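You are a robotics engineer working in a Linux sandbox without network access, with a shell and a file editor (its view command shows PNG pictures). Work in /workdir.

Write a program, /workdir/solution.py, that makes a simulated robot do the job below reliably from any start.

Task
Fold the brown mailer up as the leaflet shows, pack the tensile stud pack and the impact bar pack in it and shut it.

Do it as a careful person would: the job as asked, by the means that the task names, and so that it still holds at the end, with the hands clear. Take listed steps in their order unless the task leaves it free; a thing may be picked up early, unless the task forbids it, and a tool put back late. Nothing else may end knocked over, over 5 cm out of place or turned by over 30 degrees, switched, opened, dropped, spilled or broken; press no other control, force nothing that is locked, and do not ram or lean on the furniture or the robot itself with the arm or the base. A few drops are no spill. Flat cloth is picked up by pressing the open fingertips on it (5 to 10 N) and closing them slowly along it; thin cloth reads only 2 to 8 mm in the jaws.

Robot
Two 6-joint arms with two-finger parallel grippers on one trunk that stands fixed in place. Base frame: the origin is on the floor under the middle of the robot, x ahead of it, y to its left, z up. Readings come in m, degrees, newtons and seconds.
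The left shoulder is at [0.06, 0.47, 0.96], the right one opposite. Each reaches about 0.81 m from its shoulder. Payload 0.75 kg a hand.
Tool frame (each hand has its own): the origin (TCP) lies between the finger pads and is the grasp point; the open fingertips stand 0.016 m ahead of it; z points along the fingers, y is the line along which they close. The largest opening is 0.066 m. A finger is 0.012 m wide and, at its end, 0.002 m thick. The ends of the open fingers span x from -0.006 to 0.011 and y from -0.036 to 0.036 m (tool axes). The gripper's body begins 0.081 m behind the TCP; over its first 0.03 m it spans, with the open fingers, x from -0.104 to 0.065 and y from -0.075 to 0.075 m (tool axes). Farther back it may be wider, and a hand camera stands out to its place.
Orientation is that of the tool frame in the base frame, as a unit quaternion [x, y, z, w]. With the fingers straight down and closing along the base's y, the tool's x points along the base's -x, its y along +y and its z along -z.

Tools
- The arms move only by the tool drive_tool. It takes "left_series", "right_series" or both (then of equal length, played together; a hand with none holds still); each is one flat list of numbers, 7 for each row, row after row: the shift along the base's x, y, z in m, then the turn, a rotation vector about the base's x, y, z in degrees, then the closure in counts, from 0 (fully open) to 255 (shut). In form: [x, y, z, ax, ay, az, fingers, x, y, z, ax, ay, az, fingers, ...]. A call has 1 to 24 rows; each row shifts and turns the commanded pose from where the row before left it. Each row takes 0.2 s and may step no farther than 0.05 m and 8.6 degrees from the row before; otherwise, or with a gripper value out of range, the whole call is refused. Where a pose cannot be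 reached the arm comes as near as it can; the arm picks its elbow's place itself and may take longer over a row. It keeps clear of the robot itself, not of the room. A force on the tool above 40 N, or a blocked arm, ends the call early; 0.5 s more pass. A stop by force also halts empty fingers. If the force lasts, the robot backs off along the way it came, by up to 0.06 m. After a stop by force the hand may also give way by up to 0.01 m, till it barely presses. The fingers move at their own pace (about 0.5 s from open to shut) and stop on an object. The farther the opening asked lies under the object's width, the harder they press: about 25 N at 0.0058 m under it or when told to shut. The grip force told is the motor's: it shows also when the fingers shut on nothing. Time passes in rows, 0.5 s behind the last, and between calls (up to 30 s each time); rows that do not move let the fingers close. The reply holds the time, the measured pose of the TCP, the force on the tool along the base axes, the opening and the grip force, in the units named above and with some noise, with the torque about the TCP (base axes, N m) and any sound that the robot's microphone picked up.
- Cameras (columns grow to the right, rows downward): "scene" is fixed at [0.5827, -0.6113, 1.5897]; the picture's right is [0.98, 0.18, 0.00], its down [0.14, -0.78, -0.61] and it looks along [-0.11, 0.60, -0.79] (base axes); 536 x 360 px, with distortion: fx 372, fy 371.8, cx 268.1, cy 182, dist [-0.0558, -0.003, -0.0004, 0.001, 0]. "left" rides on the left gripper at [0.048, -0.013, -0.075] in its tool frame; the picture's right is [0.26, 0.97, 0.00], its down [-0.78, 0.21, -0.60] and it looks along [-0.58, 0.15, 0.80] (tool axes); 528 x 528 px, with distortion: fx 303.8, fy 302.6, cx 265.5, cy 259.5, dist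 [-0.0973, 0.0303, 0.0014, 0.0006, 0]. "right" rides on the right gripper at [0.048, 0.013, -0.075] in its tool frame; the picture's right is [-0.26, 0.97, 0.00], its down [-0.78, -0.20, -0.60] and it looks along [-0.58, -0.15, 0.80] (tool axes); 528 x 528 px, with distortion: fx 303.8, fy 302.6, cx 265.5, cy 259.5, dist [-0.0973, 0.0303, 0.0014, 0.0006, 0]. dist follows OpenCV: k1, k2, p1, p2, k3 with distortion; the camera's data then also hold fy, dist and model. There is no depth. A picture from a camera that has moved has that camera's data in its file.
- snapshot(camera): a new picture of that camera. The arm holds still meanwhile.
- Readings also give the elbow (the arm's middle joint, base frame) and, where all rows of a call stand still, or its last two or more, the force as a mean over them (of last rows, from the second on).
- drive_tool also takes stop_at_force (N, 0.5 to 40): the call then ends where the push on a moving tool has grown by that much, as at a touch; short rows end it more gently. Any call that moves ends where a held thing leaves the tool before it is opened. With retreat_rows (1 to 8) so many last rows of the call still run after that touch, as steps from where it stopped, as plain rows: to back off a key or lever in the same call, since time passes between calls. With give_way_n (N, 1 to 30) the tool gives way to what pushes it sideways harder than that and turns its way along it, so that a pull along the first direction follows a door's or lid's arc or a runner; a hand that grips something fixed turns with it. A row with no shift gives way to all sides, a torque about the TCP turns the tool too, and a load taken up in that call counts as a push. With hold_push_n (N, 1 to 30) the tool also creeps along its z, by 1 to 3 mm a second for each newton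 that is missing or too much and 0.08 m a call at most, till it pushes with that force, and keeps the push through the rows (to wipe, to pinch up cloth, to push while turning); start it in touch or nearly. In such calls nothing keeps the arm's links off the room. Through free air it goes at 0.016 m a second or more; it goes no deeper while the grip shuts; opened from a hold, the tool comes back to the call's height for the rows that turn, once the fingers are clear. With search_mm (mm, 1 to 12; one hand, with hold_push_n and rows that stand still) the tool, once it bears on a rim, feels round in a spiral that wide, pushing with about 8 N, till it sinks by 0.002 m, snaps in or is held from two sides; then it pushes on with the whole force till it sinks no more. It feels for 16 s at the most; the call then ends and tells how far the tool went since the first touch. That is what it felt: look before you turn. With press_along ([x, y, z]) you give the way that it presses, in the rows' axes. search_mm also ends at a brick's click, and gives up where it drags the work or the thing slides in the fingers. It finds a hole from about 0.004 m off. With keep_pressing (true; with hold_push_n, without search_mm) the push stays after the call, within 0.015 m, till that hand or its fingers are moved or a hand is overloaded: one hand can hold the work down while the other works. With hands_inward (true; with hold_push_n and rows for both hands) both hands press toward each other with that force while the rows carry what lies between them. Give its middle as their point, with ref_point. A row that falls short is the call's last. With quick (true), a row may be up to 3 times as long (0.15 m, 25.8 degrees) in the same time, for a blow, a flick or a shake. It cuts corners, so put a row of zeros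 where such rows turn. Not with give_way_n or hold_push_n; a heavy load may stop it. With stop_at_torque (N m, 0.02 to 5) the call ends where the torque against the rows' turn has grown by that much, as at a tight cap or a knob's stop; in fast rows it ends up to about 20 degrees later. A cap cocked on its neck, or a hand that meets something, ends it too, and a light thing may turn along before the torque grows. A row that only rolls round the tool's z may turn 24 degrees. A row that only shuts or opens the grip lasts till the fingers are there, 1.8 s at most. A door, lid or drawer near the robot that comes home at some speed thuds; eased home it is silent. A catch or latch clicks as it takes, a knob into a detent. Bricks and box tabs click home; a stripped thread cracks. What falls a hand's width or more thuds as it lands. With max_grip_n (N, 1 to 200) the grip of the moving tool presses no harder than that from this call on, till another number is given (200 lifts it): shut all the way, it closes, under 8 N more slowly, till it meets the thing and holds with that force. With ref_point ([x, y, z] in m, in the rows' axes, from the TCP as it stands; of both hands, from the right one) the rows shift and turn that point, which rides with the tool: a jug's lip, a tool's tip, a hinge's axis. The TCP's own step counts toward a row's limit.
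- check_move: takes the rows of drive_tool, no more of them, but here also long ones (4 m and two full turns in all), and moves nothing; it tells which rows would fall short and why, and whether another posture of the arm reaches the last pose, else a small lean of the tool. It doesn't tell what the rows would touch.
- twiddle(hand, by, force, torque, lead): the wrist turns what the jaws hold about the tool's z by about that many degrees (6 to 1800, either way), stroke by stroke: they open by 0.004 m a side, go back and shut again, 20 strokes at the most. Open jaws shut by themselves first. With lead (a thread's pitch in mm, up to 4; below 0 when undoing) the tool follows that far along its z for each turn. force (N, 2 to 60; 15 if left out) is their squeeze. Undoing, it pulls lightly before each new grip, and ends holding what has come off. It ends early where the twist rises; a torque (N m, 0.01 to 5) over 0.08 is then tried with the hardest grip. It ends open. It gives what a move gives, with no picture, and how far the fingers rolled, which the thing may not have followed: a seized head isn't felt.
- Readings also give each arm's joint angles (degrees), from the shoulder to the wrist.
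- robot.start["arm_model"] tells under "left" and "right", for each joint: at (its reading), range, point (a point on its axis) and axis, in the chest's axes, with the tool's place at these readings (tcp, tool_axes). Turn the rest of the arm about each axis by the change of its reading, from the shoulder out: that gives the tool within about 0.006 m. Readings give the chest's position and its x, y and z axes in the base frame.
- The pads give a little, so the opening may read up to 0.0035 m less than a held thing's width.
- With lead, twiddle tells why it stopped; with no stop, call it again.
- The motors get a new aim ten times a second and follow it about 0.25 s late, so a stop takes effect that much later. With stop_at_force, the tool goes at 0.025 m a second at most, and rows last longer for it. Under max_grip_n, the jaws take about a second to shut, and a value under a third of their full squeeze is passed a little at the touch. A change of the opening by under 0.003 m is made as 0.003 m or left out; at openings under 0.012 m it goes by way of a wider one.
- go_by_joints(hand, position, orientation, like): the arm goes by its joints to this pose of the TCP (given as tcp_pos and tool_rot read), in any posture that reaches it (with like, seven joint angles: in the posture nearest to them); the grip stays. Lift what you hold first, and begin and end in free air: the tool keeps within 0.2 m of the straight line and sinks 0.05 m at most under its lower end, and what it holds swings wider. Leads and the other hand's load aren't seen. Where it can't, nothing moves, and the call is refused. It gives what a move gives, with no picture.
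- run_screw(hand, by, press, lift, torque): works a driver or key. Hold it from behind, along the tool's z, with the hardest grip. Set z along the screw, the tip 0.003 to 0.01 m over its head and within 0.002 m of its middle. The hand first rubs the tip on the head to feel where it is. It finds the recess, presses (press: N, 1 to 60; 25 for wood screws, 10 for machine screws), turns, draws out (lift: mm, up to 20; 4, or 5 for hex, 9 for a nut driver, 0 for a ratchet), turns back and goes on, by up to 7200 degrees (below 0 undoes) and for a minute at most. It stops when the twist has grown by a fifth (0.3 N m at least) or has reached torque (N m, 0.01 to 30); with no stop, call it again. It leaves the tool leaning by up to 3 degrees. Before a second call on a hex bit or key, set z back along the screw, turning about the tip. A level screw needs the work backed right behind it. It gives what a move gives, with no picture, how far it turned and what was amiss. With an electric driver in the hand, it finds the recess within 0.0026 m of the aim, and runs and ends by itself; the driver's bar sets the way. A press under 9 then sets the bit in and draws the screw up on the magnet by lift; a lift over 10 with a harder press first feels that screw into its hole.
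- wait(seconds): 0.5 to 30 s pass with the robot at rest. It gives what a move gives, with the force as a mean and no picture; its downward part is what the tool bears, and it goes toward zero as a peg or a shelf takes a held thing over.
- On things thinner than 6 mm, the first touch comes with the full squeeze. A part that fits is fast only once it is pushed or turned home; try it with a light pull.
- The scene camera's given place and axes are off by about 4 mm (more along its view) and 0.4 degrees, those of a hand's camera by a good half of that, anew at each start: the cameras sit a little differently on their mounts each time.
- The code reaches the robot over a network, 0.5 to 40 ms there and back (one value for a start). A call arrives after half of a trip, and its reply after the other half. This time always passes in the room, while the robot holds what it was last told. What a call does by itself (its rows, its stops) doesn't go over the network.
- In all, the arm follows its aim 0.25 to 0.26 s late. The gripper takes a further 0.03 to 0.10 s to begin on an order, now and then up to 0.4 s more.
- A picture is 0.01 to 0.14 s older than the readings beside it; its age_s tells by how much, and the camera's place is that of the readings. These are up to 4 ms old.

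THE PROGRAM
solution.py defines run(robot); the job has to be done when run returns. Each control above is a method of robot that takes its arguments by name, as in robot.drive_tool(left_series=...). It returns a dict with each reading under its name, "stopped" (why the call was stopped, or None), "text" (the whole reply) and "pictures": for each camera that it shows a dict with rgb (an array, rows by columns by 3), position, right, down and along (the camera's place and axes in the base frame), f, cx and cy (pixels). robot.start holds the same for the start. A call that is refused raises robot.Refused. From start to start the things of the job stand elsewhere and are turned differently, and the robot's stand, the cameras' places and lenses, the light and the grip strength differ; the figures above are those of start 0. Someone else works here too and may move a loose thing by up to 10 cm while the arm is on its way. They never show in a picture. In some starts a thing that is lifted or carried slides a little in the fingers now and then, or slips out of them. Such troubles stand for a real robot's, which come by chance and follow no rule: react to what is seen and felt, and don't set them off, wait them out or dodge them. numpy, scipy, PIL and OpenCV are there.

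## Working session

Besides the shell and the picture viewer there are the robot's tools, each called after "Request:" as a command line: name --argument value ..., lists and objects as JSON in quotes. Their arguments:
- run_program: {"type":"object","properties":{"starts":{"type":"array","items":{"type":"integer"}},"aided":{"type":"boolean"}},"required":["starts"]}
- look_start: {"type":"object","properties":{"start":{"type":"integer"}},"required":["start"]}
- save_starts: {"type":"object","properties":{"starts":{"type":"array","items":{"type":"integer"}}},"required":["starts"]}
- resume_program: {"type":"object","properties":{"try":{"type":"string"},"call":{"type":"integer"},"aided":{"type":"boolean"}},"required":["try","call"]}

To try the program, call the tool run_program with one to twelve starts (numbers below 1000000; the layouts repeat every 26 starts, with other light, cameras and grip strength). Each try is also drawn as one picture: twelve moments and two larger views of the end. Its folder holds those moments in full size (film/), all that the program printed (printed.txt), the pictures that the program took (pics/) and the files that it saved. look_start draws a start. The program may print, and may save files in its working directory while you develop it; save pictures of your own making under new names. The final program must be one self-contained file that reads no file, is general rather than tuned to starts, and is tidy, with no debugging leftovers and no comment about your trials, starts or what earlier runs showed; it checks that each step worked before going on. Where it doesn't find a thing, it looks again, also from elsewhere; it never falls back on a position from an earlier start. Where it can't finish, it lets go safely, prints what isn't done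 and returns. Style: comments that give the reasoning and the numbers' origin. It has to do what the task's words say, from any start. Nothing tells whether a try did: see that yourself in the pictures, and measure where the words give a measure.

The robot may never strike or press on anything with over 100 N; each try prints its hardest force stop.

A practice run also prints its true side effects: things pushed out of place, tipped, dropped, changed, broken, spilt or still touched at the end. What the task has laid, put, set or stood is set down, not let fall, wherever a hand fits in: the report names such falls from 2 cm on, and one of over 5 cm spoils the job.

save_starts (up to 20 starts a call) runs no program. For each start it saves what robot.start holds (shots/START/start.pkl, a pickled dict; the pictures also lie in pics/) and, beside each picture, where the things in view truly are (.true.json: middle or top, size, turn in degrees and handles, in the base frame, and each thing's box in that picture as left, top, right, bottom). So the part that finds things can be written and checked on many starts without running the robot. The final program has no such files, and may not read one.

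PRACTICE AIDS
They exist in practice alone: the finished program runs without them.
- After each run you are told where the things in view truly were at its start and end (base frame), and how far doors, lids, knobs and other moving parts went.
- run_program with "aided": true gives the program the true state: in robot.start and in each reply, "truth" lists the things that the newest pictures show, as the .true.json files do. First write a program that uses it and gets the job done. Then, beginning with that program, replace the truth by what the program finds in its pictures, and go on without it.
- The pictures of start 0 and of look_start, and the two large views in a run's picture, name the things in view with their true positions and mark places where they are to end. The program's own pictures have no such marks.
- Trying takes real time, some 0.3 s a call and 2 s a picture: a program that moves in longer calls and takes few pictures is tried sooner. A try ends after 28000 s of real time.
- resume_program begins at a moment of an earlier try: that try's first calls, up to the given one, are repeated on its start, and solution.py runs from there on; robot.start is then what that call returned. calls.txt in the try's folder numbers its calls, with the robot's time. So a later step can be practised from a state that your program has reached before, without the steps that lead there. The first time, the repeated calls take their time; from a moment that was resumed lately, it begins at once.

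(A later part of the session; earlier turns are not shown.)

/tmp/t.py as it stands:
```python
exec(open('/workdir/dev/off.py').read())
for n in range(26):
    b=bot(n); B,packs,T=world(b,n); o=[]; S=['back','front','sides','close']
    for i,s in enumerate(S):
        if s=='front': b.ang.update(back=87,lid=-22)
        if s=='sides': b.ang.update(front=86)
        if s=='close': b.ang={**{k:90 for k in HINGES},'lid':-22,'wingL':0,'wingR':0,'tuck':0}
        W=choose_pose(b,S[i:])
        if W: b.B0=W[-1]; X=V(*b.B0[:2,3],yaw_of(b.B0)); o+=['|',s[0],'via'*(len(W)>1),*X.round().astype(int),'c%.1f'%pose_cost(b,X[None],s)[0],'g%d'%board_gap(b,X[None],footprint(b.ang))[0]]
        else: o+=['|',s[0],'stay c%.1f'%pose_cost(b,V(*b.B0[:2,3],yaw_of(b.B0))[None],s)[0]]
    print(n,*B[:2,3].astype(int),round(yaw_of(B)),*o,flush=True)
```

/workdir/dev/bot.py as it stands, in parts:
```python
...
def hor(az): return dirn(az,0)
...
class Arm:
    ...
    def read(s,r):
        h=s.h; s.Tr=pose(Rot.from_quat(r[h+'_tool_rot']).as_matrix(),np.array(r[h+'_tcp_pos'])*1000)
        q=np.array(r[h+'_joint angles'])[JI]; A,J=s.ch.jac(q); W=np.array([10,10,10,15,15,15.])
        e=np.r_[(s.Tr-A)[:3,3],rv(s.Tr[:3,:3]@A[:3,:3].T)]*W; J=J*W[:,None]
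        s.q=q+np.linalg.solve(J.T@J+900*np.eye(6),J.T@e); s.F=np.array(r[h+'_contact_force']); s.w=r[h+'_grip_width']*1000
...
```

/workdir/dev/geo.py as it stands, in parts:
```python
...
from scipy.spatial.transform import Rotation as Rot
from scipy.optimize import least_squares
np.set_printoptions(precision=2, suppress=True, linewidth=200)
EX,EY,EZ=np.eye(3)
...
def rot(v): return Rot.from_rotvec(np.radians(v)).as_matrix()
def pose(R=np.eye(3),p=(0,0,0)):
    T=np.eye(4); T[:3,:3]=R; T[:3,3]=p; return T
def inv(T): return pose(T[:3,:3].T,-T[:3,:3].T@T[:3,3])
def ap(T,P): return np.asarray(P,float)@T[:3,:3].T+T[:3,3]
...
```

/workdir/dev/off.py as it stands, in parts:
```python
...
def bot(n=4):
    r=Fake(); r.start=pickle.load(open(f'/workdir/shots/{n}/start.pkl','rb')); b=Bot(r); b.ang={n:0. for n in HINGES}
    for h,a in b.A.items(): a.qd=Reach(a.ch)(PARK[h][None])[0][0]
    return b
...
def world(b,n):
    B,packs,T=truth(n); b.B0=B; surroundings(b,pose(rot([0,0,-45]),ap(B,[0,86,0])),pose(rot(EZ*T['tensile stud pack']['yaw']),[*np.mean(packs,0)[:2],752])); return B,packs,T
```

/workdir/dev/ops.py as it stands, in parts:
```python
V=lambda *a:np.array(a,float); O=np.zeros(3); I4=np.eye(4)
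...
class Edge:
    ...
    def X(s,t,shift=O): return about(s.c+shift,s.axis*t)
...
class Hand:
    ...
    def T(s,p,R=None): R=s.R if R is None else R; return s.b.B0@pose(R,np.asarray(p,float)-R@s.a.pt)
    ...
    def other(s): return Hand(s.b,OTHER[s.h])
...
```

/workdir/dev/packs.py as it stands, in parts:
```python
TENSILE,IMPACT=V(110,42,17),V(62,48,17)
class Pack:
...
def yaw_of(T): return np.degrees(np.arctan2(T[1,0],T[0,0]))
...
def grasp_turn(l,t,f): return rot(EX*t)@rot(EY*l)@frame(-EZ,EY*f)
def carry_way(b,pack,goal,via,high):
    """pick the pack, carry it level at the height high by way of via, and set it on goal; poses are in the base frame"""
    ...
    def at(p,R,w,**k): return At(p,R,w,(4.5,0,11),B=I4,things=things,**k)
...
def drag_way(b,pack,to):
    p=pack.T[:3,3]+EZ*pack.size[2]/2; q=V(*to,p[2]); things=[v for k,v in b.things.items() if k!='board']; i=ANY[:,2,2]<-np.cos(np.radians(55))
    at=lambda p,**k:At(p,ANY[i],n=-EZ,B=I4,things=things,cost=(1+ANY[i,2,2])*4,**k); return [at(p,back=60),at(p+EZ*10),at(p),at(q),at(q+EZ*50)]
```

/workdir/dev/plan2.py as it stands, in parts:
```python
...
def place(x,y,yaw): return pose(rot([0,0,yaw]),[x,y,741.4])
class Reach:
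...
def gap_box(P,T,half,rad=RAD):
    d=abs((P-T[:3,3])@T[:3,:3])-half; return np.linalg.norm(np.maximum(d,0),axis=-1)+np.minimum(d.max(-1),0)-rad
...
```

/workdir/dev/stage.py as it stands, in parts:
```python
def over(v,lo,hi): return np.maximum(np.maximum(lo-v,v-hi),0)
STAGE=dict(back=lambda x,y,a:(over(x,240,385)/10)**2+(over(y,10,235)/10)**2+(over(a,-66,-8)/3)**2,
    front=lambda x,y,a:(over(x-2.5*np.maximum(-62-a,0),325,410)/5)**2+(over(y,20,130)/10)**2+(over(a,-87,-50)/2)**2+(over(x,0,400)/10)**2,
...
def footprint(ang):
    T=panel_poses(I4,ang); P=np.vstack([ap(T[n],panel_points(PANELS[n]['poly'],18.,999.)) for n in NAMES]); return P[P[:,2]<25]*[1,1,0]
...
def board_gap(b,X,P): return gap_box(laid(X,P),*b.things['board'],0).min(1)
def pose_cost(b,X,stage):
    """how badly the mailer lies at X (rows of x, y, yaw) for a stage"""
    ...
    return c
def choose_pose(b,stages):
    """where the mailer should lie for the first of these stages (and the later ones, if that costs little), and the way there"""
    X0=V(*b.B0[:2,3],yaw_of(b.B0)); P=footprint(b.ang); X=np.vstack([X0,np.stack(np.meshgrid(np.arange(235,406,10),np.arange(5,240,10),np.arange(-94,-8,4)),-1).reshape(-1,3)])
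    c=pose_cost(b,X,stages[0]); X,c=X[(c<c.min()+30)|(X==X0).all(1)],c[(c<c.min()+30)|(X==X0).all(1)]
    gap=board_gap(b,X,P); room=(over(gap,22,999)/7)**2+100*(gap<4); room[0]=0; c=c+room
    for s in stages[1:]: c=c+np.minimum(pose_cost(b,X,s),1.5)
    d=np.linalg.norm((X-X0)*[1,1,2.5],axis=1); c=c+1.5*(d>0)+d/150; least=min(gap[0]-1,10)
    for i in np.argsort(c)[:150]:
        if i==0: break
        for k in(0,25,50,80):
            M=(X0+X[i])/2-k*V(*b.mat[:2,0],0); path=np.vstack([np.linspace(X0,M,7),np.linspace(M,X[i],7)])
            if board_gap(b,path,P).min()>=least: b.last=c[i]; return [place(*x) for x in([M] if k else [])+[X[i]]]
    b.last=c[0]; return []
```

```bash
cd /workdir/dev; for f in e41 e42 e43 e44 e45 off; do echo "## $f"; cat $f.py; done; cat ../b.sh ../last.sh
```

```text
## e41
def main(robot):
    b=Bot.restore(robot,'071_start4','sides'); b.B0=b.B(); L,R=Hand(b,'left'),Hand(b,'right'); b.things={}
    N=L.names=R.names=('wingL','wingR','lid','back','tuck')
    WL=L.plan(wing_way(b,'L',b.ang['lid']),'wing',avoid=(),same=True); WR=R.plan(wing_way(b,'R',-2),'wing',avoid=(),same=True)
    L.arrive(WL[:3]); b.grip('left',255,6,max_grip_n=14); L.say('pinched',True)
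    L.follow(WL[3:6],v=40); L.say('up',True)
    R.arrive(WR[:3]); b.grip('right',255,6,max_grip_n=14); R.say('pinched',True); b.mark('both')
    for i in range(6,16):
        b.go(left=WL[i].T,right=WR[i].T,v=40,w=25,free=False); b.snap('scene'); b.say(f'w{i} {list(WL[i].ang.values())[:2]}',*N)
    b.mark('in'); L.dwell(10)
    b.go(left=[(w.T,None,w.w) for w in WL[16:17]],right=[(w.T,None,w.w) for w in WR[16:17]],hold=4,free=False,max_grip_n=200); b.snap('scene'); b.say('open',*N)
    b.go(left=[(w.T,None,w.w) for w in WL[17:]],right=[(w.T,None,w.w) for w in WR[17:]],v=60); b.snap('scene'); b.say('out',*N); b.mark('wings')
## e42
def main(robot):
    b=Bot.restore(robot,'073_start4','in'); L,R=Hand(b,'left'),Hand(b,'right'); b.things={}
    N=L.names=R.names=('wingL','wingR','lid','back','tuck')
    def let_go(s,sx):
        b.grip(s.h,cnt(14),3,max_grip_n=200); p=s.aim-s.R[:,2]*30; s.go(s.T(p),s.T(p+(sx*35,0,10)),s.T(p+(sx*45,0,70)),v=60)
    let_go(L,-1); L.say('L free',True)
    W=L.plan(lid_way(b,-10,75,(48,60,73,86)),'lid'); L.arrive(W[:2]); L.follow(W[2:3],v=25,hold=2); L.say('on lid',True)
    let_go(R,1); R.say('R free',True); b.mark('onlid')
    L.follow(W[3:],v=40,hold=2); L.say('down',True); L.dwell(25); L.say('held',True); L.follow(W[-2:0:-1],loaded=False,v=50); L.leave(); L.say('rest',True); b.B0=b.B(); b.mark('lidset')
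    T=R.plan(tuck_way(b,'R'),'tuck',avoid=(),same=True); b.ang['tuck']=50; C=R.plan(corner_way(b,1),'corner',avoid=(),same=True); b.ang['tuck']=0
    S=L.plan(backstop_way(b),'stop',avoid=volume(b,'right',T+C),same=True); L.arrive(S[:2]); L.follow(S[2:],v=20,hold=1); L.say('stop',True)
    R.arrive(T[:3]); b.grip('right',255,6,max_grip_n=14); R.say('pinched',True); b.mark('tuckpinch')
    for w in T[4:10]: R.follow([w],w=30); R.say(f'tuck {w.ang}',True)
    R.dwell(10); R.follow(T[10:12]); b.grip('right',cnt(14),3,max_grip_n=200); R.follow(T[13:],v=60,free=True); R.say('creased',True); b.B0=b.B(); b.mark('tuck')
    C=R.plan(corner_way(b,1),'corner',same=True); R.arrive(C[:2])
    for w in C[2:]: R.follow([w],v=30); R.say(f'corner {w.ang}',True)
    R.leave(); R.say('in',True); L.leave(); b.mark('tuckin')
## e43
def main(robot):
    b=Bot.restore(robot,'074_start4','onlid'); L,R=Hand(b,'left'),Hand(b,'right'); b.things={}
    N=L.names=R.names=('wingL','wingR','lid','back','tuck')
    S=lid_way(b,-10,75,(44,52,60,68)); S[2]=At(L.aim,[L.R],skip=('lid',),f=S[2].f); W=L.plan(S,'lid',avoid=())
    L.follow(W[3:],v=40,hold=2); L.say('down',True); L.dwell(25); L.say('held',True); L.follow(W[-2:0:-1],loaded=False,v=50); L.leave(); L.say('rest',True); b.B0=b.B(); b.mark('lidset')
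    T=R.plan(tuck_way(b,'R'),'tuck',avoid=(),same=True); b.ang['tuck']=50; C=R.plan(corner_way(b,1),'corner',avoid=(),same=True); b.ang['tuck']=0
    S=L.plan(backstop_way(b),'stop',avoid=volume(b,'right',T+C),same=True); L.arrive(S[:2]); L.follow(S[2:],v=20,hold=1); L.say('stop',True)
    R.arrive(T[:3]); b.grip('right',255,6,max_grip_n=14); R.say('pinched',True); b.mark('tuckpinch')
    for w in T[4:10]: R.follow([w],w=30); R.say(f'tuck {w.ang}',True)
    R.dwell(10); R.follow(T[10:12]); b.grip('right',cnt(14),3,max_grip_n=200); R.follow(T[13:],v=60,free=True); R.say('creased',True); b.B0=b.B(); b.mark('tuck')
    C=R.plan(corner_way(b,1),'corner',same=True); R.arrive(C[:2])
    for w in C[2:]: R.follow([w],v=30); R.say(f'corner {w.ang}',True)
    R.leave(); R.say('in',True); L.leave(); b.mark('tuckin')
## e44
def main(robot):
    b=Bot.restore(robot,'076_start4','tuckin'); L,R=Hand(b,'left'),Hand(b,'right'); b.things={}; b.B0=b.B()
    N=L.names=R.names=('wingL','wingR','lid','back','tuck','front'); R.home()
    W=L.plan(lid_way(b,0,95,(73,82,91),4),'lid'); L.arrive(W[:2]); L.follow(W[2:],v=25,hold=2); L.say('down',True)
    L.to(L.p,f=-EZ*8,hold=3); L.say('press',True); L.dwell(25); L.say('held',True); L.leave(); L.say('rest',True); L.home(); L.dwell(30); L.say('later',True); b.snap('left'); b.snap('right')
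## e45
def main(robot):
    b=Bot.restore(robot,'071_start4','sides'); b.B0=b.B(); L,R=Hand(b,'left'),Hand(b,'right'); b.things={}
    def see(name,size):
        b.snap('scene'); t=b.truth[name]; T=pose(rot(EZ*t['yaw']),np.array(t['centre'])*1000); log(name,T[:3,3],t['yaw'],t['tilt'],'in box',ap(inv(b.B()),T[:3,3]),t['yaw']-yaw_of(b.B()),'board',b.truth.get('dispatch board',{}).get('centre')); return Pack(name,size,T)
    def tell(tag): log(b.n,tag,'tip',ap(b.R.T,b.R.pt),'err',ap(b.R.T,b.R.pt)-ap(b.R.goal,b.R.pt),'F',b.R.force,'w',b.R.w)
    A=see('tensile stud pack',TENSILE); I=see('impact bar pack',IMPACT)
    W=R.plan(drag_way(b,A,A.T[:2,3]-hor(-17)[:2]*45),'drag',same=True,extra=[I.cloud]); R.arrive(W[:2]); R.follow(W[2:3],v=20); tell('touch'); R.go((W[2].T,-EZ*5,None),hold=1,free=False); tell('press')
    R.go((W[3].T,-EZ*5,None),v=30,free=False); tell('dragged'); R.go((W[4].T,O,None)); A=see('tensile stud pack',TENSILE); b.mark('dragged')
    for P,goal,other in((A,pose(p=[0,6,10]),I),(I,pose(rot(EZ*90),[32,-19,10]),A)):
        G=b.B0@goal; W=R.plan(carry_way(b,P,G,ap(b.B0,[190,-20,0]),b.B0[2,3]+85),'carry',same=True,extra=[other.cloud]); log([w.low for w in W],W[0].R[:,2])
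        R.arrive(W[:3]); tell('at'); b.grip('right',255,6,max_grip_n=10); tell('grip'); b.snap('right'); R.go(W[3].T,v=60); see(P.name,P.size)
        R.go(*[w.T for w in W[4:11]],v=120); b.settle('right'); tell('over'); see(P.name,P.size); b.snap('right'); R.go(W[11].T,v=20,hold=1,free=False); tell('down'); see(P.name,P.size)
        b.grip('right',cnt(P.size[1]+7),4,max_grip_n=200); tell('open'); R.go(W[12].T,v=40); P.T=see(P.name,P.size).T
        if P is A:
            b.grip('right',255,3); S=[At(p,ANY[ANY[:,2,2]<-.8],n=EY,cost=(ANY[ANY[:,2,2]<-.8][:,0,1]*3)**2) for p in((0,-15,36),(0,-26,36),(0,-26,9),(0,15,9),(0,5,40),(0,0,90))]; S[0]=At(R.aim,[R.R],pt=R.a.pt)
            W=R.plan(S,'push',turn=20); R.follow(W[1:3],free=True); R.follow(W[3:4],v=25); tell('pushed'); R.follow(W[4:],free=True); P.T=see(P.name,P.size).T; R.say('after push'); b.mark('tensile')
    R.go(R.T(R.aim+EZ*70)); R.home(); b.snap('scene'); b.mark('packs')
## off
# offline helper: b = Bot on a saved start without a robot
import sys,pickle,json,os,time,numpy as np
os.makedirs('/tmp/dry',exist_ok=True); os.chdir('/tmp/dry')
for f in('geo','bot','plan2','ops','packs','stage'): exec(open(f'/workdir/dev/{f}.py').read())
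def log(*a): print(*a)
class Fake: pass
def bot(n=4):
    r=Fake(); r.start=pickle.load(open(f'/workdir/shots/{n}/start.pkl','rb')); b=Bot(r); b.ang={n:0. for n in HINGES}
    for h,a in b.A.items(): a.qd=Reach(a.ch)(PARK[h][None])[0][0]
    return b
def show(W):
    for w in W:
        z=-w.R[:,2]; print('   ',w.p.round(),'lean',round(np.degrees(np.arccos(z[2]))),'az',round(np.degrees(np.arctan2(z[1],z[0]))),'camx',w.R[:,0].round(1),'q',w.q.round(),w.low)
def truth(n):
    T={t['name']:t for t in json.load(open(f'/workdir/shots/{n}/pics/000_scene.true.json'))['things']}; m=T['brown mailer']
    return place(m['centre'][0]*1000,m['centre'][1]*1000,m['yaw']),[np.array(T[k]['centre'])*1000 for k in('tensile stud pack','impact bar pack')],T
def cost(b,h,S,**k): plan(b,h,S,'',avoid=(),strict=False,**k); return round(b.last)
def world(b,n):
    B,packs,T=truth(n); b.B0=B; surroundings(b,pose(rot([0,0,-45]),ap(B,[0,86,0])),pose(rot(EZ*T['tensile stud pack']['yaw']),[*np.mean(packs,0)[:2],752])); return B,packs,T
cd /workdir/dev; cat geo.py bot.py plan2.py ops.py packs.py stage.py $1.py > /workdir/solution.py
d=$(ls -d /workdir/runs/* | tail -1); echo $d; cut -c1-${1:-200} $d/log.txt | tail -${2:-80}
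```

View /workdir/view/b.png

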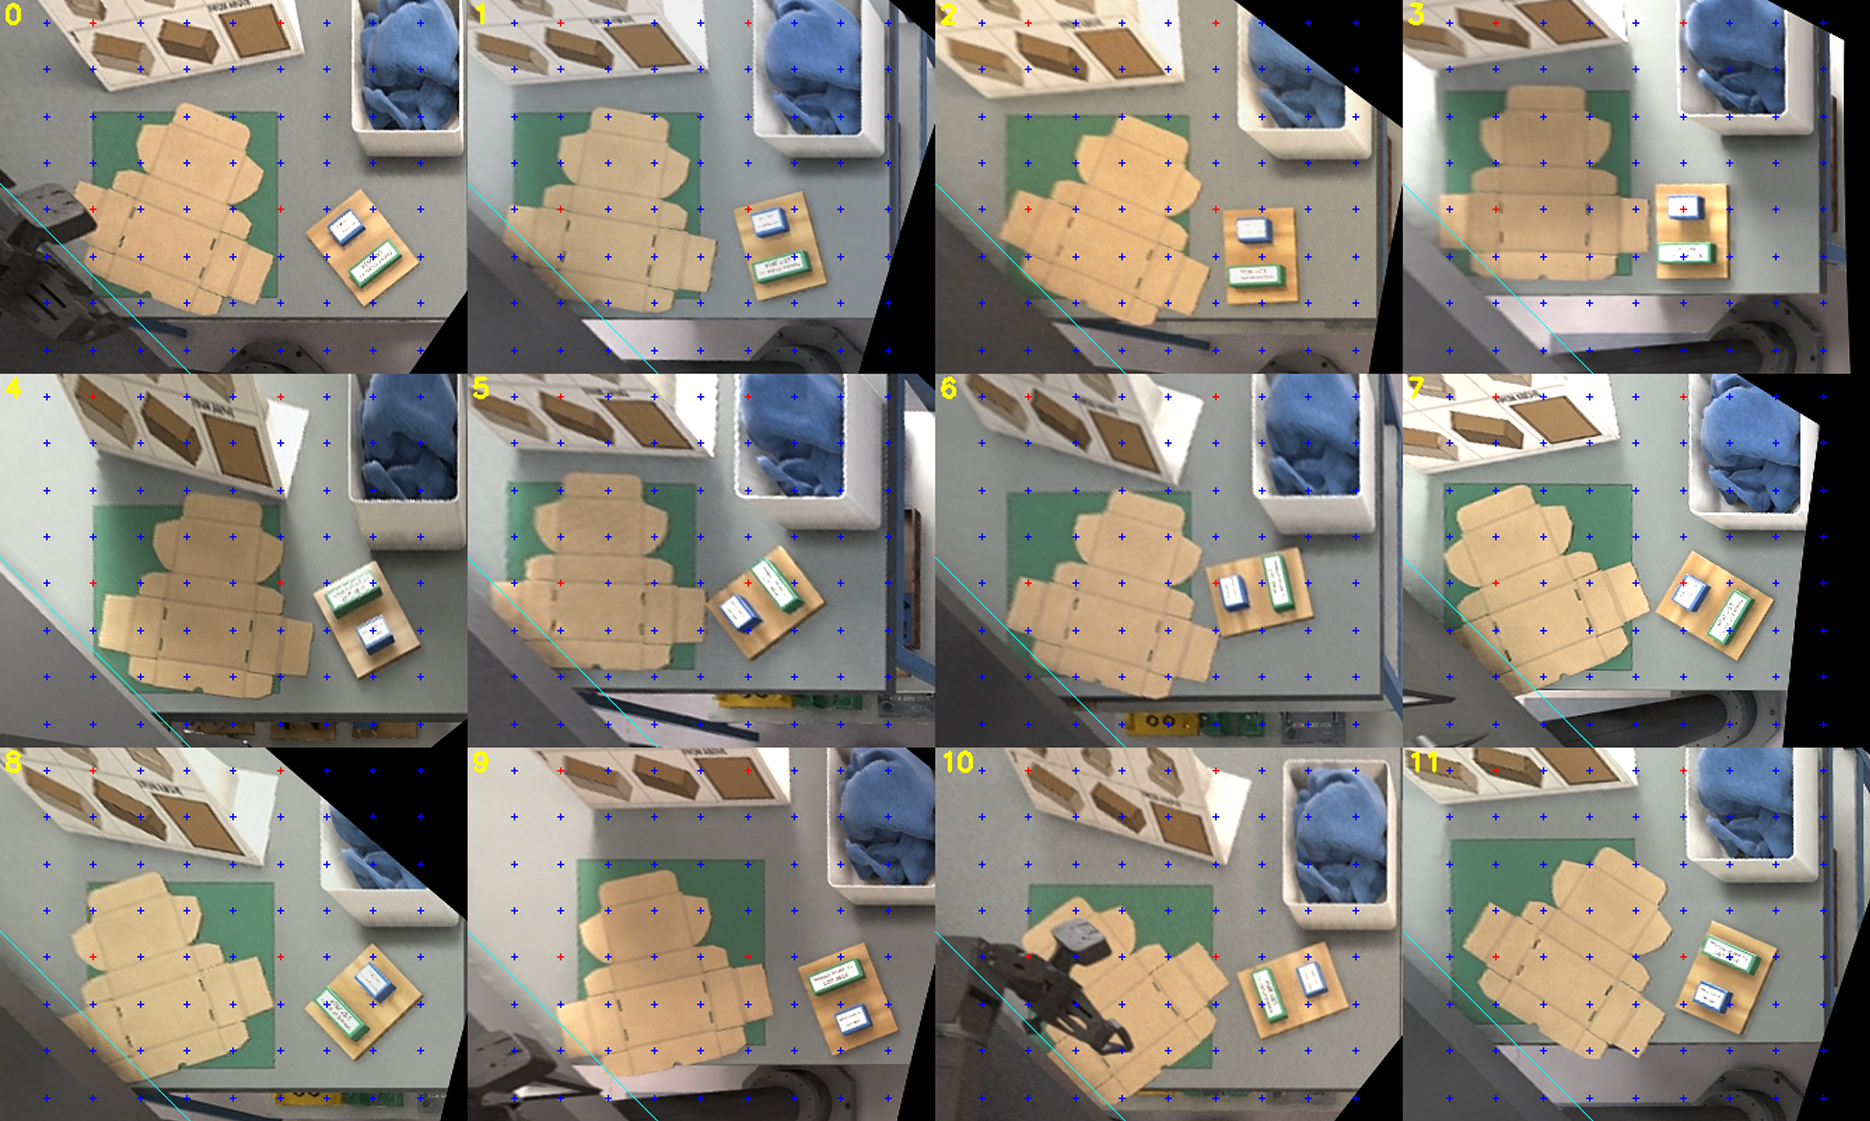

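```bash
cd /workdir/dev; python - <<'E'
s=open('stage.py').read()
i=s.index('def choose_pose')
s=s[:i]+'''LOW,STEP,SIZE=V(235,5,-98),V(10,10,4),(18,24,23)
def choose_pose(b,stages):
    """where the mailer should lie for the first of these stages (and the later ones, if that costs little), and the way there"""
    X0=V(*b.B0[:2,3],yaw_of(b.B0)); P=footprint(b.ang); X=LOW+STEP*np.indices(SIZE).reshape(3,-1).T; gap0=board_gap(b,X0[None],P)[0]
    gap=np.concatenate([board_gap(b,x,P) for x in np.array_split(X,20)]); least=min(gap0-1.5,10)
    cost=lambda X:pose_cost(b,X,stages[0])+sum(np.minimum(pose_cost(b,X,s),2)*.6 for s in stages[1:])
    far=lambda A,B:np.linalg.norm((A-B)*[1,1,2.5],axis=-1); c=cost(X)+(over(gap,20,999)/8)**2+100*(gap<5)+2+far(X,X0)/150; stay=cost(X0[None])[0]+(over(gap0,12,999)/8)**2
    def clear(A,B):
        Q=A+(B-A)*np.linspace(.1,1,10)[:,None,None]; return ndimage.map_coordinates(gap.reshape(SIZE),np.moveaxis((Q-LOW)/STEP,-1,0),order=1,mode='nearest').min(0)>=least
    M=X[clear(X0,X)&(pose_cost(b,X,'via')<2)]
    for i in np.argsort(c)[:300]:
        if c[i]>=stay: break
        if clear(X0,X[i][None])[0]: return [place(*X[i])]
        via=M[clear(M,X[i])]
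        if len(via): return [place(*via[(far(via,X0)+far(via,X[i])).argmin()]),place(*X[i])]
    return []
'''
s=s.replace("STAGE=dict(back=","STAGE=dict(via=lambda x,y,a:(over(x,260,395)/10)**2+(over(y,10,200)/10)**2,\n    back=")
open('stage.py','w').write(s)
s=open('geo.py').read()
s=s.replace("from scipy.optimize","from scipy import ndimage\nfrom scipy.optimize",1); open('geo.py','w').write(s)
E
time python /tmp/t.py
```

```text
0 348 115 -66 | b  325 95 -58 c0.0 g82 | f stay c0.0 | s  365 55 -86 c0.0 g123 | c stay c0.0
1 301 149 -55 | b  295 135 -50 c0.0 g49 | f  385 115 -86 c0.0 g18 | s stay c0.0 | c  385 55 -86 c0.0 g52
2 339 100 -67 | b  325 65 -62 c0.0 g21 | f stay c0.0 | s  365 65 -86 c0.0 g20 | c stay c0.1
3 346 182 -46 | b stay c1.4 | f  325 155 -50 c6.2 g13 | s via 345 115 -90 c0.0 g30 | c  365 65 -86 c0.1 g31
4 371 27 -53 | b  355 25 -50 c0.0 g38 | f stay c0.0 | s  385 35 -86 c0.0 g97 | c stay c0.0
5 304 164 -47 | b  295 175 -42 c0.0 g22 | f via 375 45 -86 c4.0 g14 | s stay c0.0 | c stay c0.0
6 348 91 -61 | b  325 75 -62 c0.3 g17 | f stay c0.0 | s  365 55 -86 c0.0 g61 | c stay c0.0
7 298 138 -23 | b stay c0.0 | f via 385 45 -86 c0.0 g36 | s stay c0.0 | c stay c0.0
8 317 75 -27 | b stay c0.0 | f  385 55 -86 c0.0 g74 | s stay c0.0 | c stay c0.0
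9 370 32 -33 | b stay c0.0 | f  385 55 -86 c0.0 g139 | s stay c1.5 | c stay c0.0
10 340 20 -8 | b stay c0.0 | f via 385 35 -86 c0.0 g60 | s stay c0.0 | c stay c0.0
11 355 146 -78 | b  325 125 -54 c0.0 g26 | f stay c0.0 | s via 365 55 -86 c0.0 g47 | c stay c0.0
12 276 62 -38 | b stay c0.0 | f  385 35 -86 c0.0 g24 | s stay c0.0 | c stay c0.0
13 283 95 -68 | b  255 75 -62 c0.0 g18 | f  325 115 -62 c0.0 g21 | s via 345 85 -94 c0.0 g22 | c  365 55 -86 c0.0 g57
14 352 89 -40 | b stay c0.0 | f via 385 55 -86 c0.0 g64 | s stay c0.0 | c stay c0.0
15 338 52 -27 | b stay c0.0 | f via 385 55 -86 c0.0 g42 | s stay c0.0 | c stay c0.0
16 270 146 -34 | b stay c0.0 | f  315 185 -50 c34.2 g10 | s via 335 115 -94 c1.0 g12 | c  355 75 -86 c2.4 g14
17 334 153 -71 | b  325 115 -58 c0.0 g18 | f stay c0.0 | s via 365 55 -86 c0.0 g44 | c stay c0.0
18 246 156 -45 | b stay c0.6 | f via 285 15 -62 c64.2 g10 | s via 335 125 -94 c1.2 g11 | c  335 75 -90 c8.4 g10
19 299 62 -43 | b stay c0.0 | f  385 55 -86 c0.0 g63 | s stay c0.0 | c stay c0.0
20 328 115 -16 | b stay c0.0 | f  385 115 -86 c0.0 g26 | s stay c0.0 | c  385 55 -86 c0.0 g71
21 369 101 -62 | b  345 85 -58 c0.0 g23 | f stay c0.0 | s  365 55 -86 c0.0 g85 | c stay c0.0
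22 355 45 -29 | b  325 45 -50 c0.0 g22 | f stay c0.0 | s  365 45 -86 c0.0 g83 | c stay c0.0
23 328 38 -22 | b stay c0.0 | f via 385 35 -86 c0.0 g43 | s stay c0.0 | c stay c0.0
24 301 231 -28 | b stay c0.0 | f via 295 175 -62 c56.2 g10 | s via 345 115 -90 c0.0 g20 | c  355 65 -86 c1.7 g16
25 380 102 -56 | b  355 105 -50 c0.0 g24 | f stay c0.0 | s via 365 55 -86 c0.0 g46 | c stay c0.0
real	0m20.315s
user	0m17.839s
sys	0m2.580s
```

View /workdir/view/c.png

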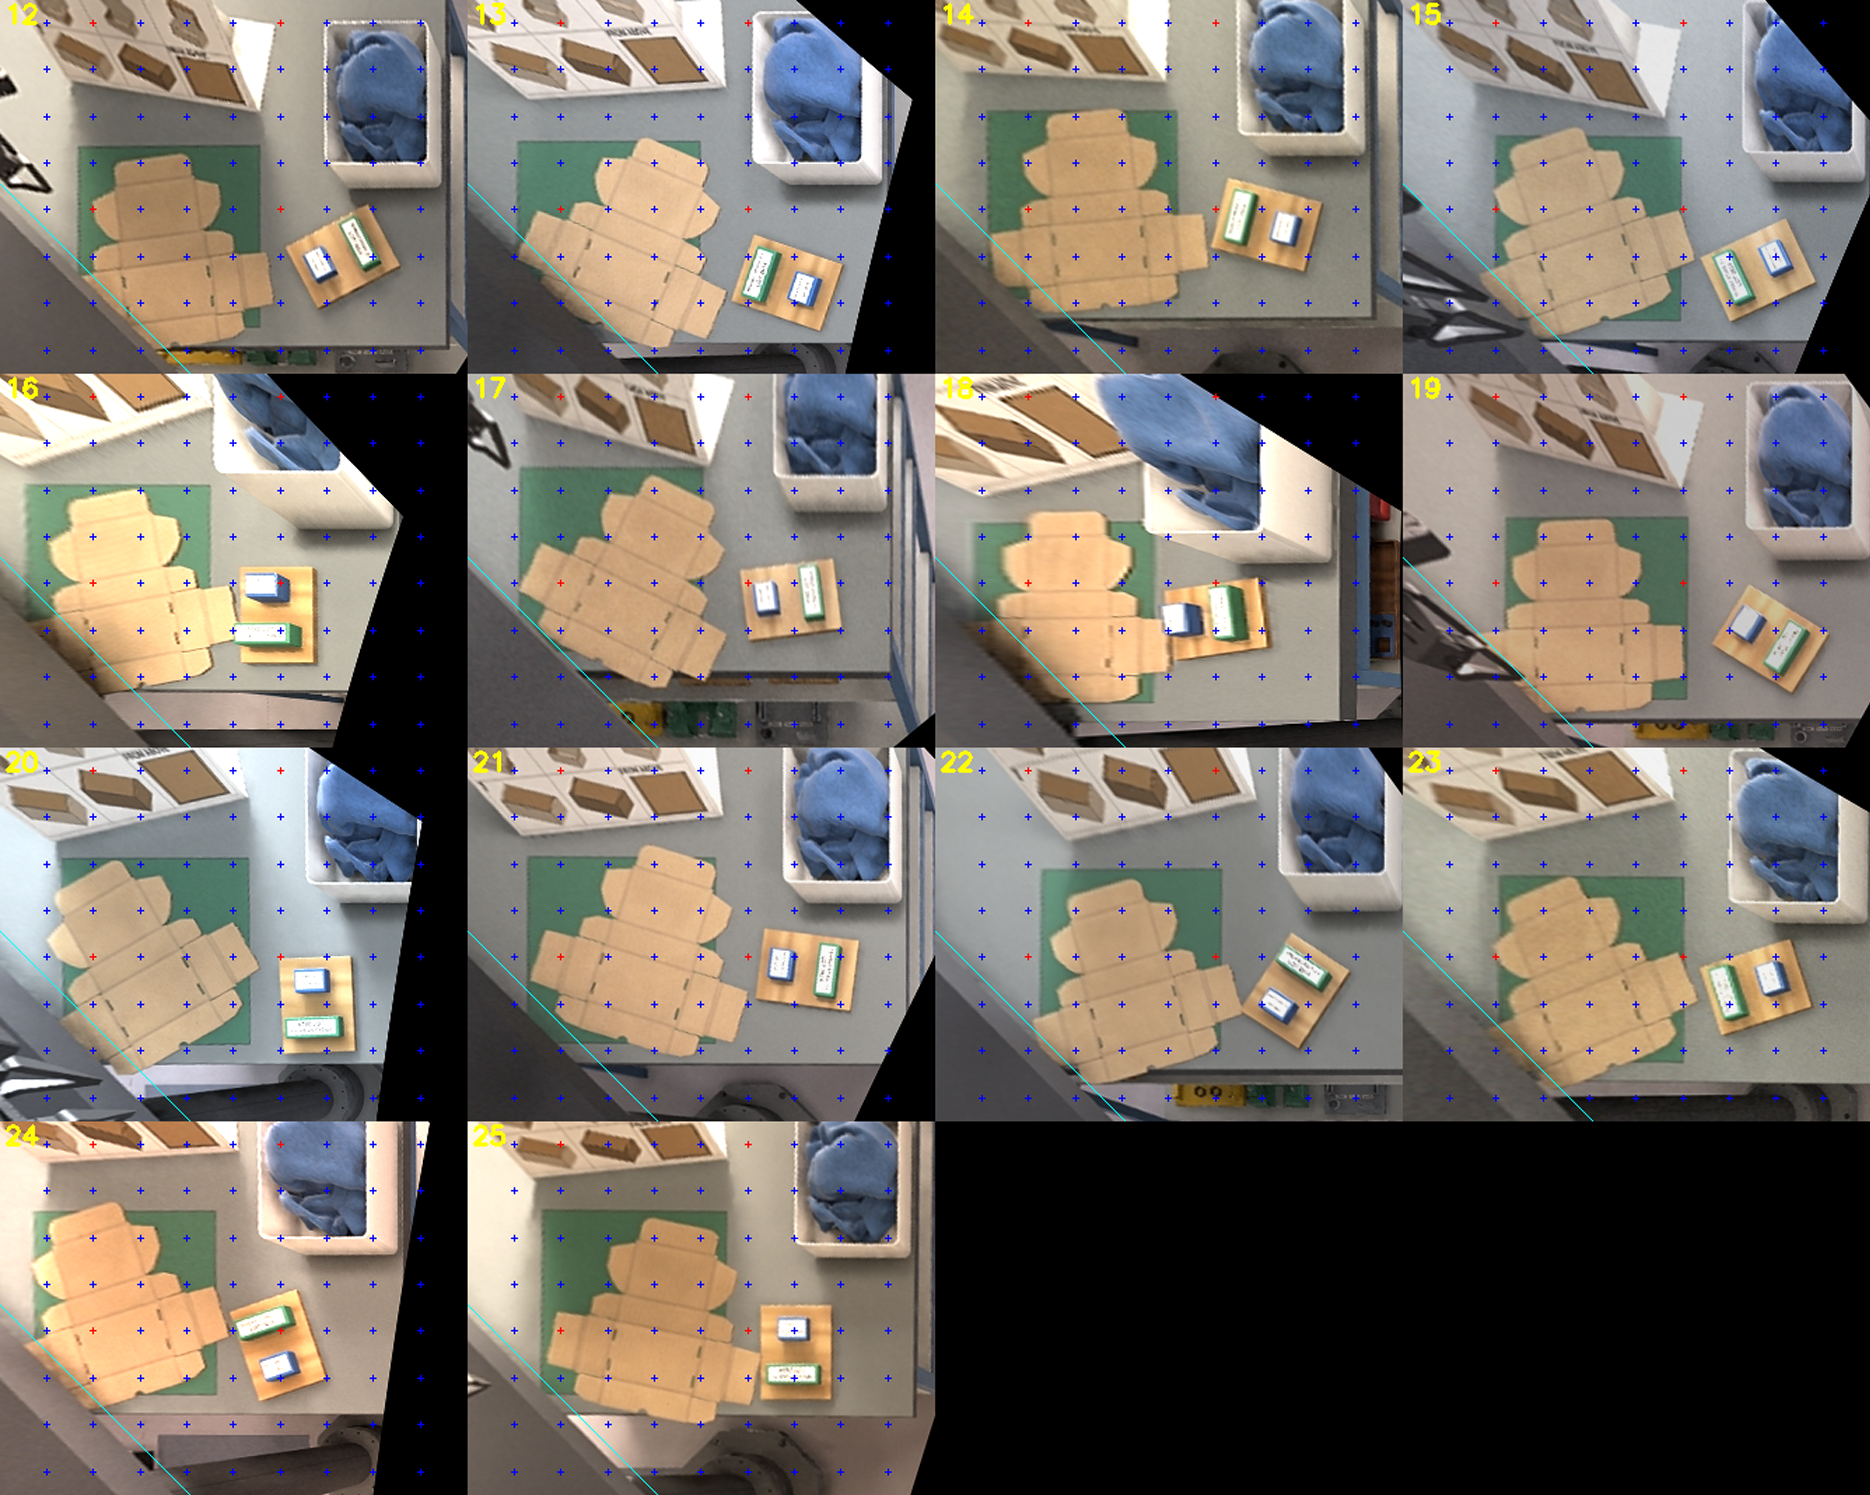

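```bash
cd /workdir/dev; cat >> packs.py <<'E'
def grasp_slack(b,pack,at):
    """reach to spare for the best nearly upright grasp, were the pack at these places"""
    R=np.array([rot(EZ*yaw_of(pack.T))@grasp_turn(l,t,1) for l in range(-40,41,10) for t in(-4,0,4)]); W=R@(Reach(b.R.ch).w-V(4.5,0,11)); rc=Reach(b.R.ch)
    return rc.L.sum()-np.linalg.norm(at[:,None]+W+EZ*25-rc.S,axis=2).min(1)
def drag_goal(b,pack,other):
    """where to drag a pack that lies too far out, and the reach to spare there"""
    p=pack.T[:3,3]; D=np.array([r*hor(a) for r in range(20,131,10) for a in range(0,360,15)]); c=over(grasp_slack(b,pack,p+D),40,999)+np.linalg.norm(D,axis=1)/8
    C=pack.cloud; C=C[C[:,2]>p[2]+5]; ok=(abs(ap(inv(b.board),p+D)[:,:2])<V(75,100)-14).all(1)|(gap_box(C+D[:,None],b.board,V(75,100,99),0).min(1)>5)
    ok&=(gap_box(C+D[:,None],b.B0,V(130,90,99),0).min(1)>15)&(ap(inv(b.mat),p+D)[:,1]>-205)
    if other:
        for u in np.linspace(.15,1,7): ok&=gap_box(C+u*D[:,None],other.T,other.size/2+EZ*20,0).min(1)>6
    i=(c+999*~ok).argmin(); return p+D[i],c[i]+999*~ok[i]
E
cat > /tmp/t2.py <<'E'
exec(open('/workdir/dev/off.py').read())
for n in map(int,sys.argv[1:]):
    b=bot(n); B,packs,T=world(b,n); b.B0=place(*{16:(355,75,-86),18:(335,75,-90),24:(355,65,-86)}.get(n,(370,55,-86))); b.ang={**{k:90 for k in HINGES},'lid':-22,'wingL':0,'wingR':0,'tuck':0}
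    P=[Pack(k,s,pose(rot(EZ*T[k]['yaw']),np.array(T[k]['centre'])*1000)) for k,s in(('tensile stud pack',TENSILE),('impact bar pack',IMPACT))]; o=[]
    for A,G,I in((P[0],pose(p=[0,-5,10]),P[1]),(P[1],pose(rot(EZ*90),[30,-19,10]),None)):
        c=lambda:cost(b,'right',carry_way(b,A,b.B0@G,ap(b.B0,[190,-20,0]),b.B0[2,3]+85),same=True,extra=[I.cloud] if I else [])
        s=grasp_slack(b,A,A.T[None,:3,3])[0]; o+=['|',round(s),c(),b.low]
        if s<30:
            to,k=drag_goal(b,A,I); k2=drag_goal(b,A,None)[1]; d=np.linalg.norm(to-A.T[:3,3]); cd=cost(b,'right',drag_way(b,A,to[:2]),same=True); A.T[:3,3]=to; o+=['drag',round(d),round(k),round(k2),cd,'->',c()]
    print(n,*o,flush=True)
E
export OMP_NUM_THREADS=1; (python /tmp/t2.py $(seq 0 12) > /tmp/a.txt &  python /tmp/t2.py $(seq 13 25) > /tmp/b.txt; wait); cat /tmp/a.txt /tmp/b.txt | tr -d "'"
```

```text
0 | 113 27 {finger: 4, body: 3} | 52 386 {reach: 10, limit: 2, finger: -6, body: -1}
1 | 87 41 {reach: 16, limit: 7, finger: 4, body: 3} | -7 1804 {reach: -57, limit: -11, body: -5} drag 50 6 6 4 -> 332
2 | 80 27 {finger: 4, body: 3} | -15 1390 {reach: -20, limit: -12, finger: 1, body: -4} drag 60 8 8 2 -> 37
3 | 23 65 {reach: 13, limit: 5, finger: 4, body: 1} drag 30 4 4 2 -> 33 | -72 2194 {reach: -74, limit: -11, finger: -11, body: -10} drag 120 15 15 13 -> 257
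4 | 30 282 {reach: 11, limit: 2, wrist: 12, finger: 4, body: -9} drag 20 2 2 4 -> 156 | 104 7 {}
5 | 19 382 {reach: 9, limit: 0, finger: 4, body: -9} drag 20 4 4 5 -> 161 | 97 566 {wrist: 10, finger: -12, body: -2}
6 | 27 380 {limit: 2, finger: 4, body: -13} drag 20 2 2 14 -> 266 | 71 569 {reach: 5, limit: 0, finger: -10, body: 4}
7 | 109 39 {limit: 6, finger: 4, body: 3} | 66 939 {reach: 0, limit: -1, finger: -12, body: -15}
8 | 79 26 {finger: 4, body: 3} | -13 1186 {reach: -23, limit: -13, finger: -6, body: 7} drag 60 8 8 4 -> 14
9 | 9 756 {reach: -9, limit: -8, finger: 4, body: -9} drag 40 5 5 6 -> 148 | 86 11 {finger: 4, body: 11}
10 | 96 28 {finger: 4, body: 1} | 27 434 {reach: 5, limit: 0, wrist: 12, finger: -12, body: 6} drag 20 2 2 5 -> 272
11 | -72 1702 {reach: -74, limit: -12, finger: 4, body: 1} drag 40 77 15 15 -> 1486 | 24 35 {limit: 7, finger: 4, body: 6} drag 20 2 2 2 -> 63
12 | 49 146 {reach: 17, limit: 5, finger: 4, body: -3} | 124 7 {finger: 4, body: 11}
13 | 178 262 {finger: 4, body: -5} | 190 7 {finger: 4, body: 11}
14 | 63 398 {reach: 6, limit: 1, finger: -3, body: -3} | 64 281 {reach: 5, limit: 1, finger: -6, body: 7}
15 | 148 25 {finger: 4, body: 3} | 71 13 {finger: 4, body: 11}
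16 | 52 52 {finger: 4, body: 1} | -45 1784 {reach: -46, limit: -12, finger: 0, body: 2} drag 90 11 11 7 -> 154
17 | 53 254 {limit: 4, finger: 4, body: -4} | 87 592 {reach: 13, limit: 3, finger: -14, body: 0}
18 | 102 141 {finger: 3, body: -2} | 121 1216 {reach: 16, limit: 6, finger: -15, body: -19}
19 | 139 26 {finger: 4, body: 3} | 115 15 {limit: 7, finger: 4, body: 11}
20 | 85 27 {finger: 4, body: 1} | -11 1249 {reach: -13, limit: -12, finger: 1, body: -7} drag 50 7 7 2 -> 36
21 | 57 254 {limit: 5, finger: 4, body: -9} | 71 427 {reach: 4, limit: 0, finger: -6, body: 2}
22 | -61 1609 {reach: -66, limit: -12, finger: 4, body: 1} drag 50 63 13 11 -> 1175 | 35 12 {finger: 4, body: 11}
23 | 109 26 {finger: 4, body: 1} | 44 276 {reach: 8, limit: 2, finger: -6, body: 7}
24 | -54 2818 {reach: -96, limit: -12, finger: -13, body: -16} drag 40 59 13 46 -> 2092 | 41 738 {reach: 3, limit: 2, finger: -5, body: -29}
25 | 21 70 {reach: 8, limit: 5, finger: 5, body: 3} drag 20 2 2 1 -> 41 | -75 2009 {reach: -76, limit: -12, finger: -13, body: -16} drag 120 15 15 16 -> 33
```

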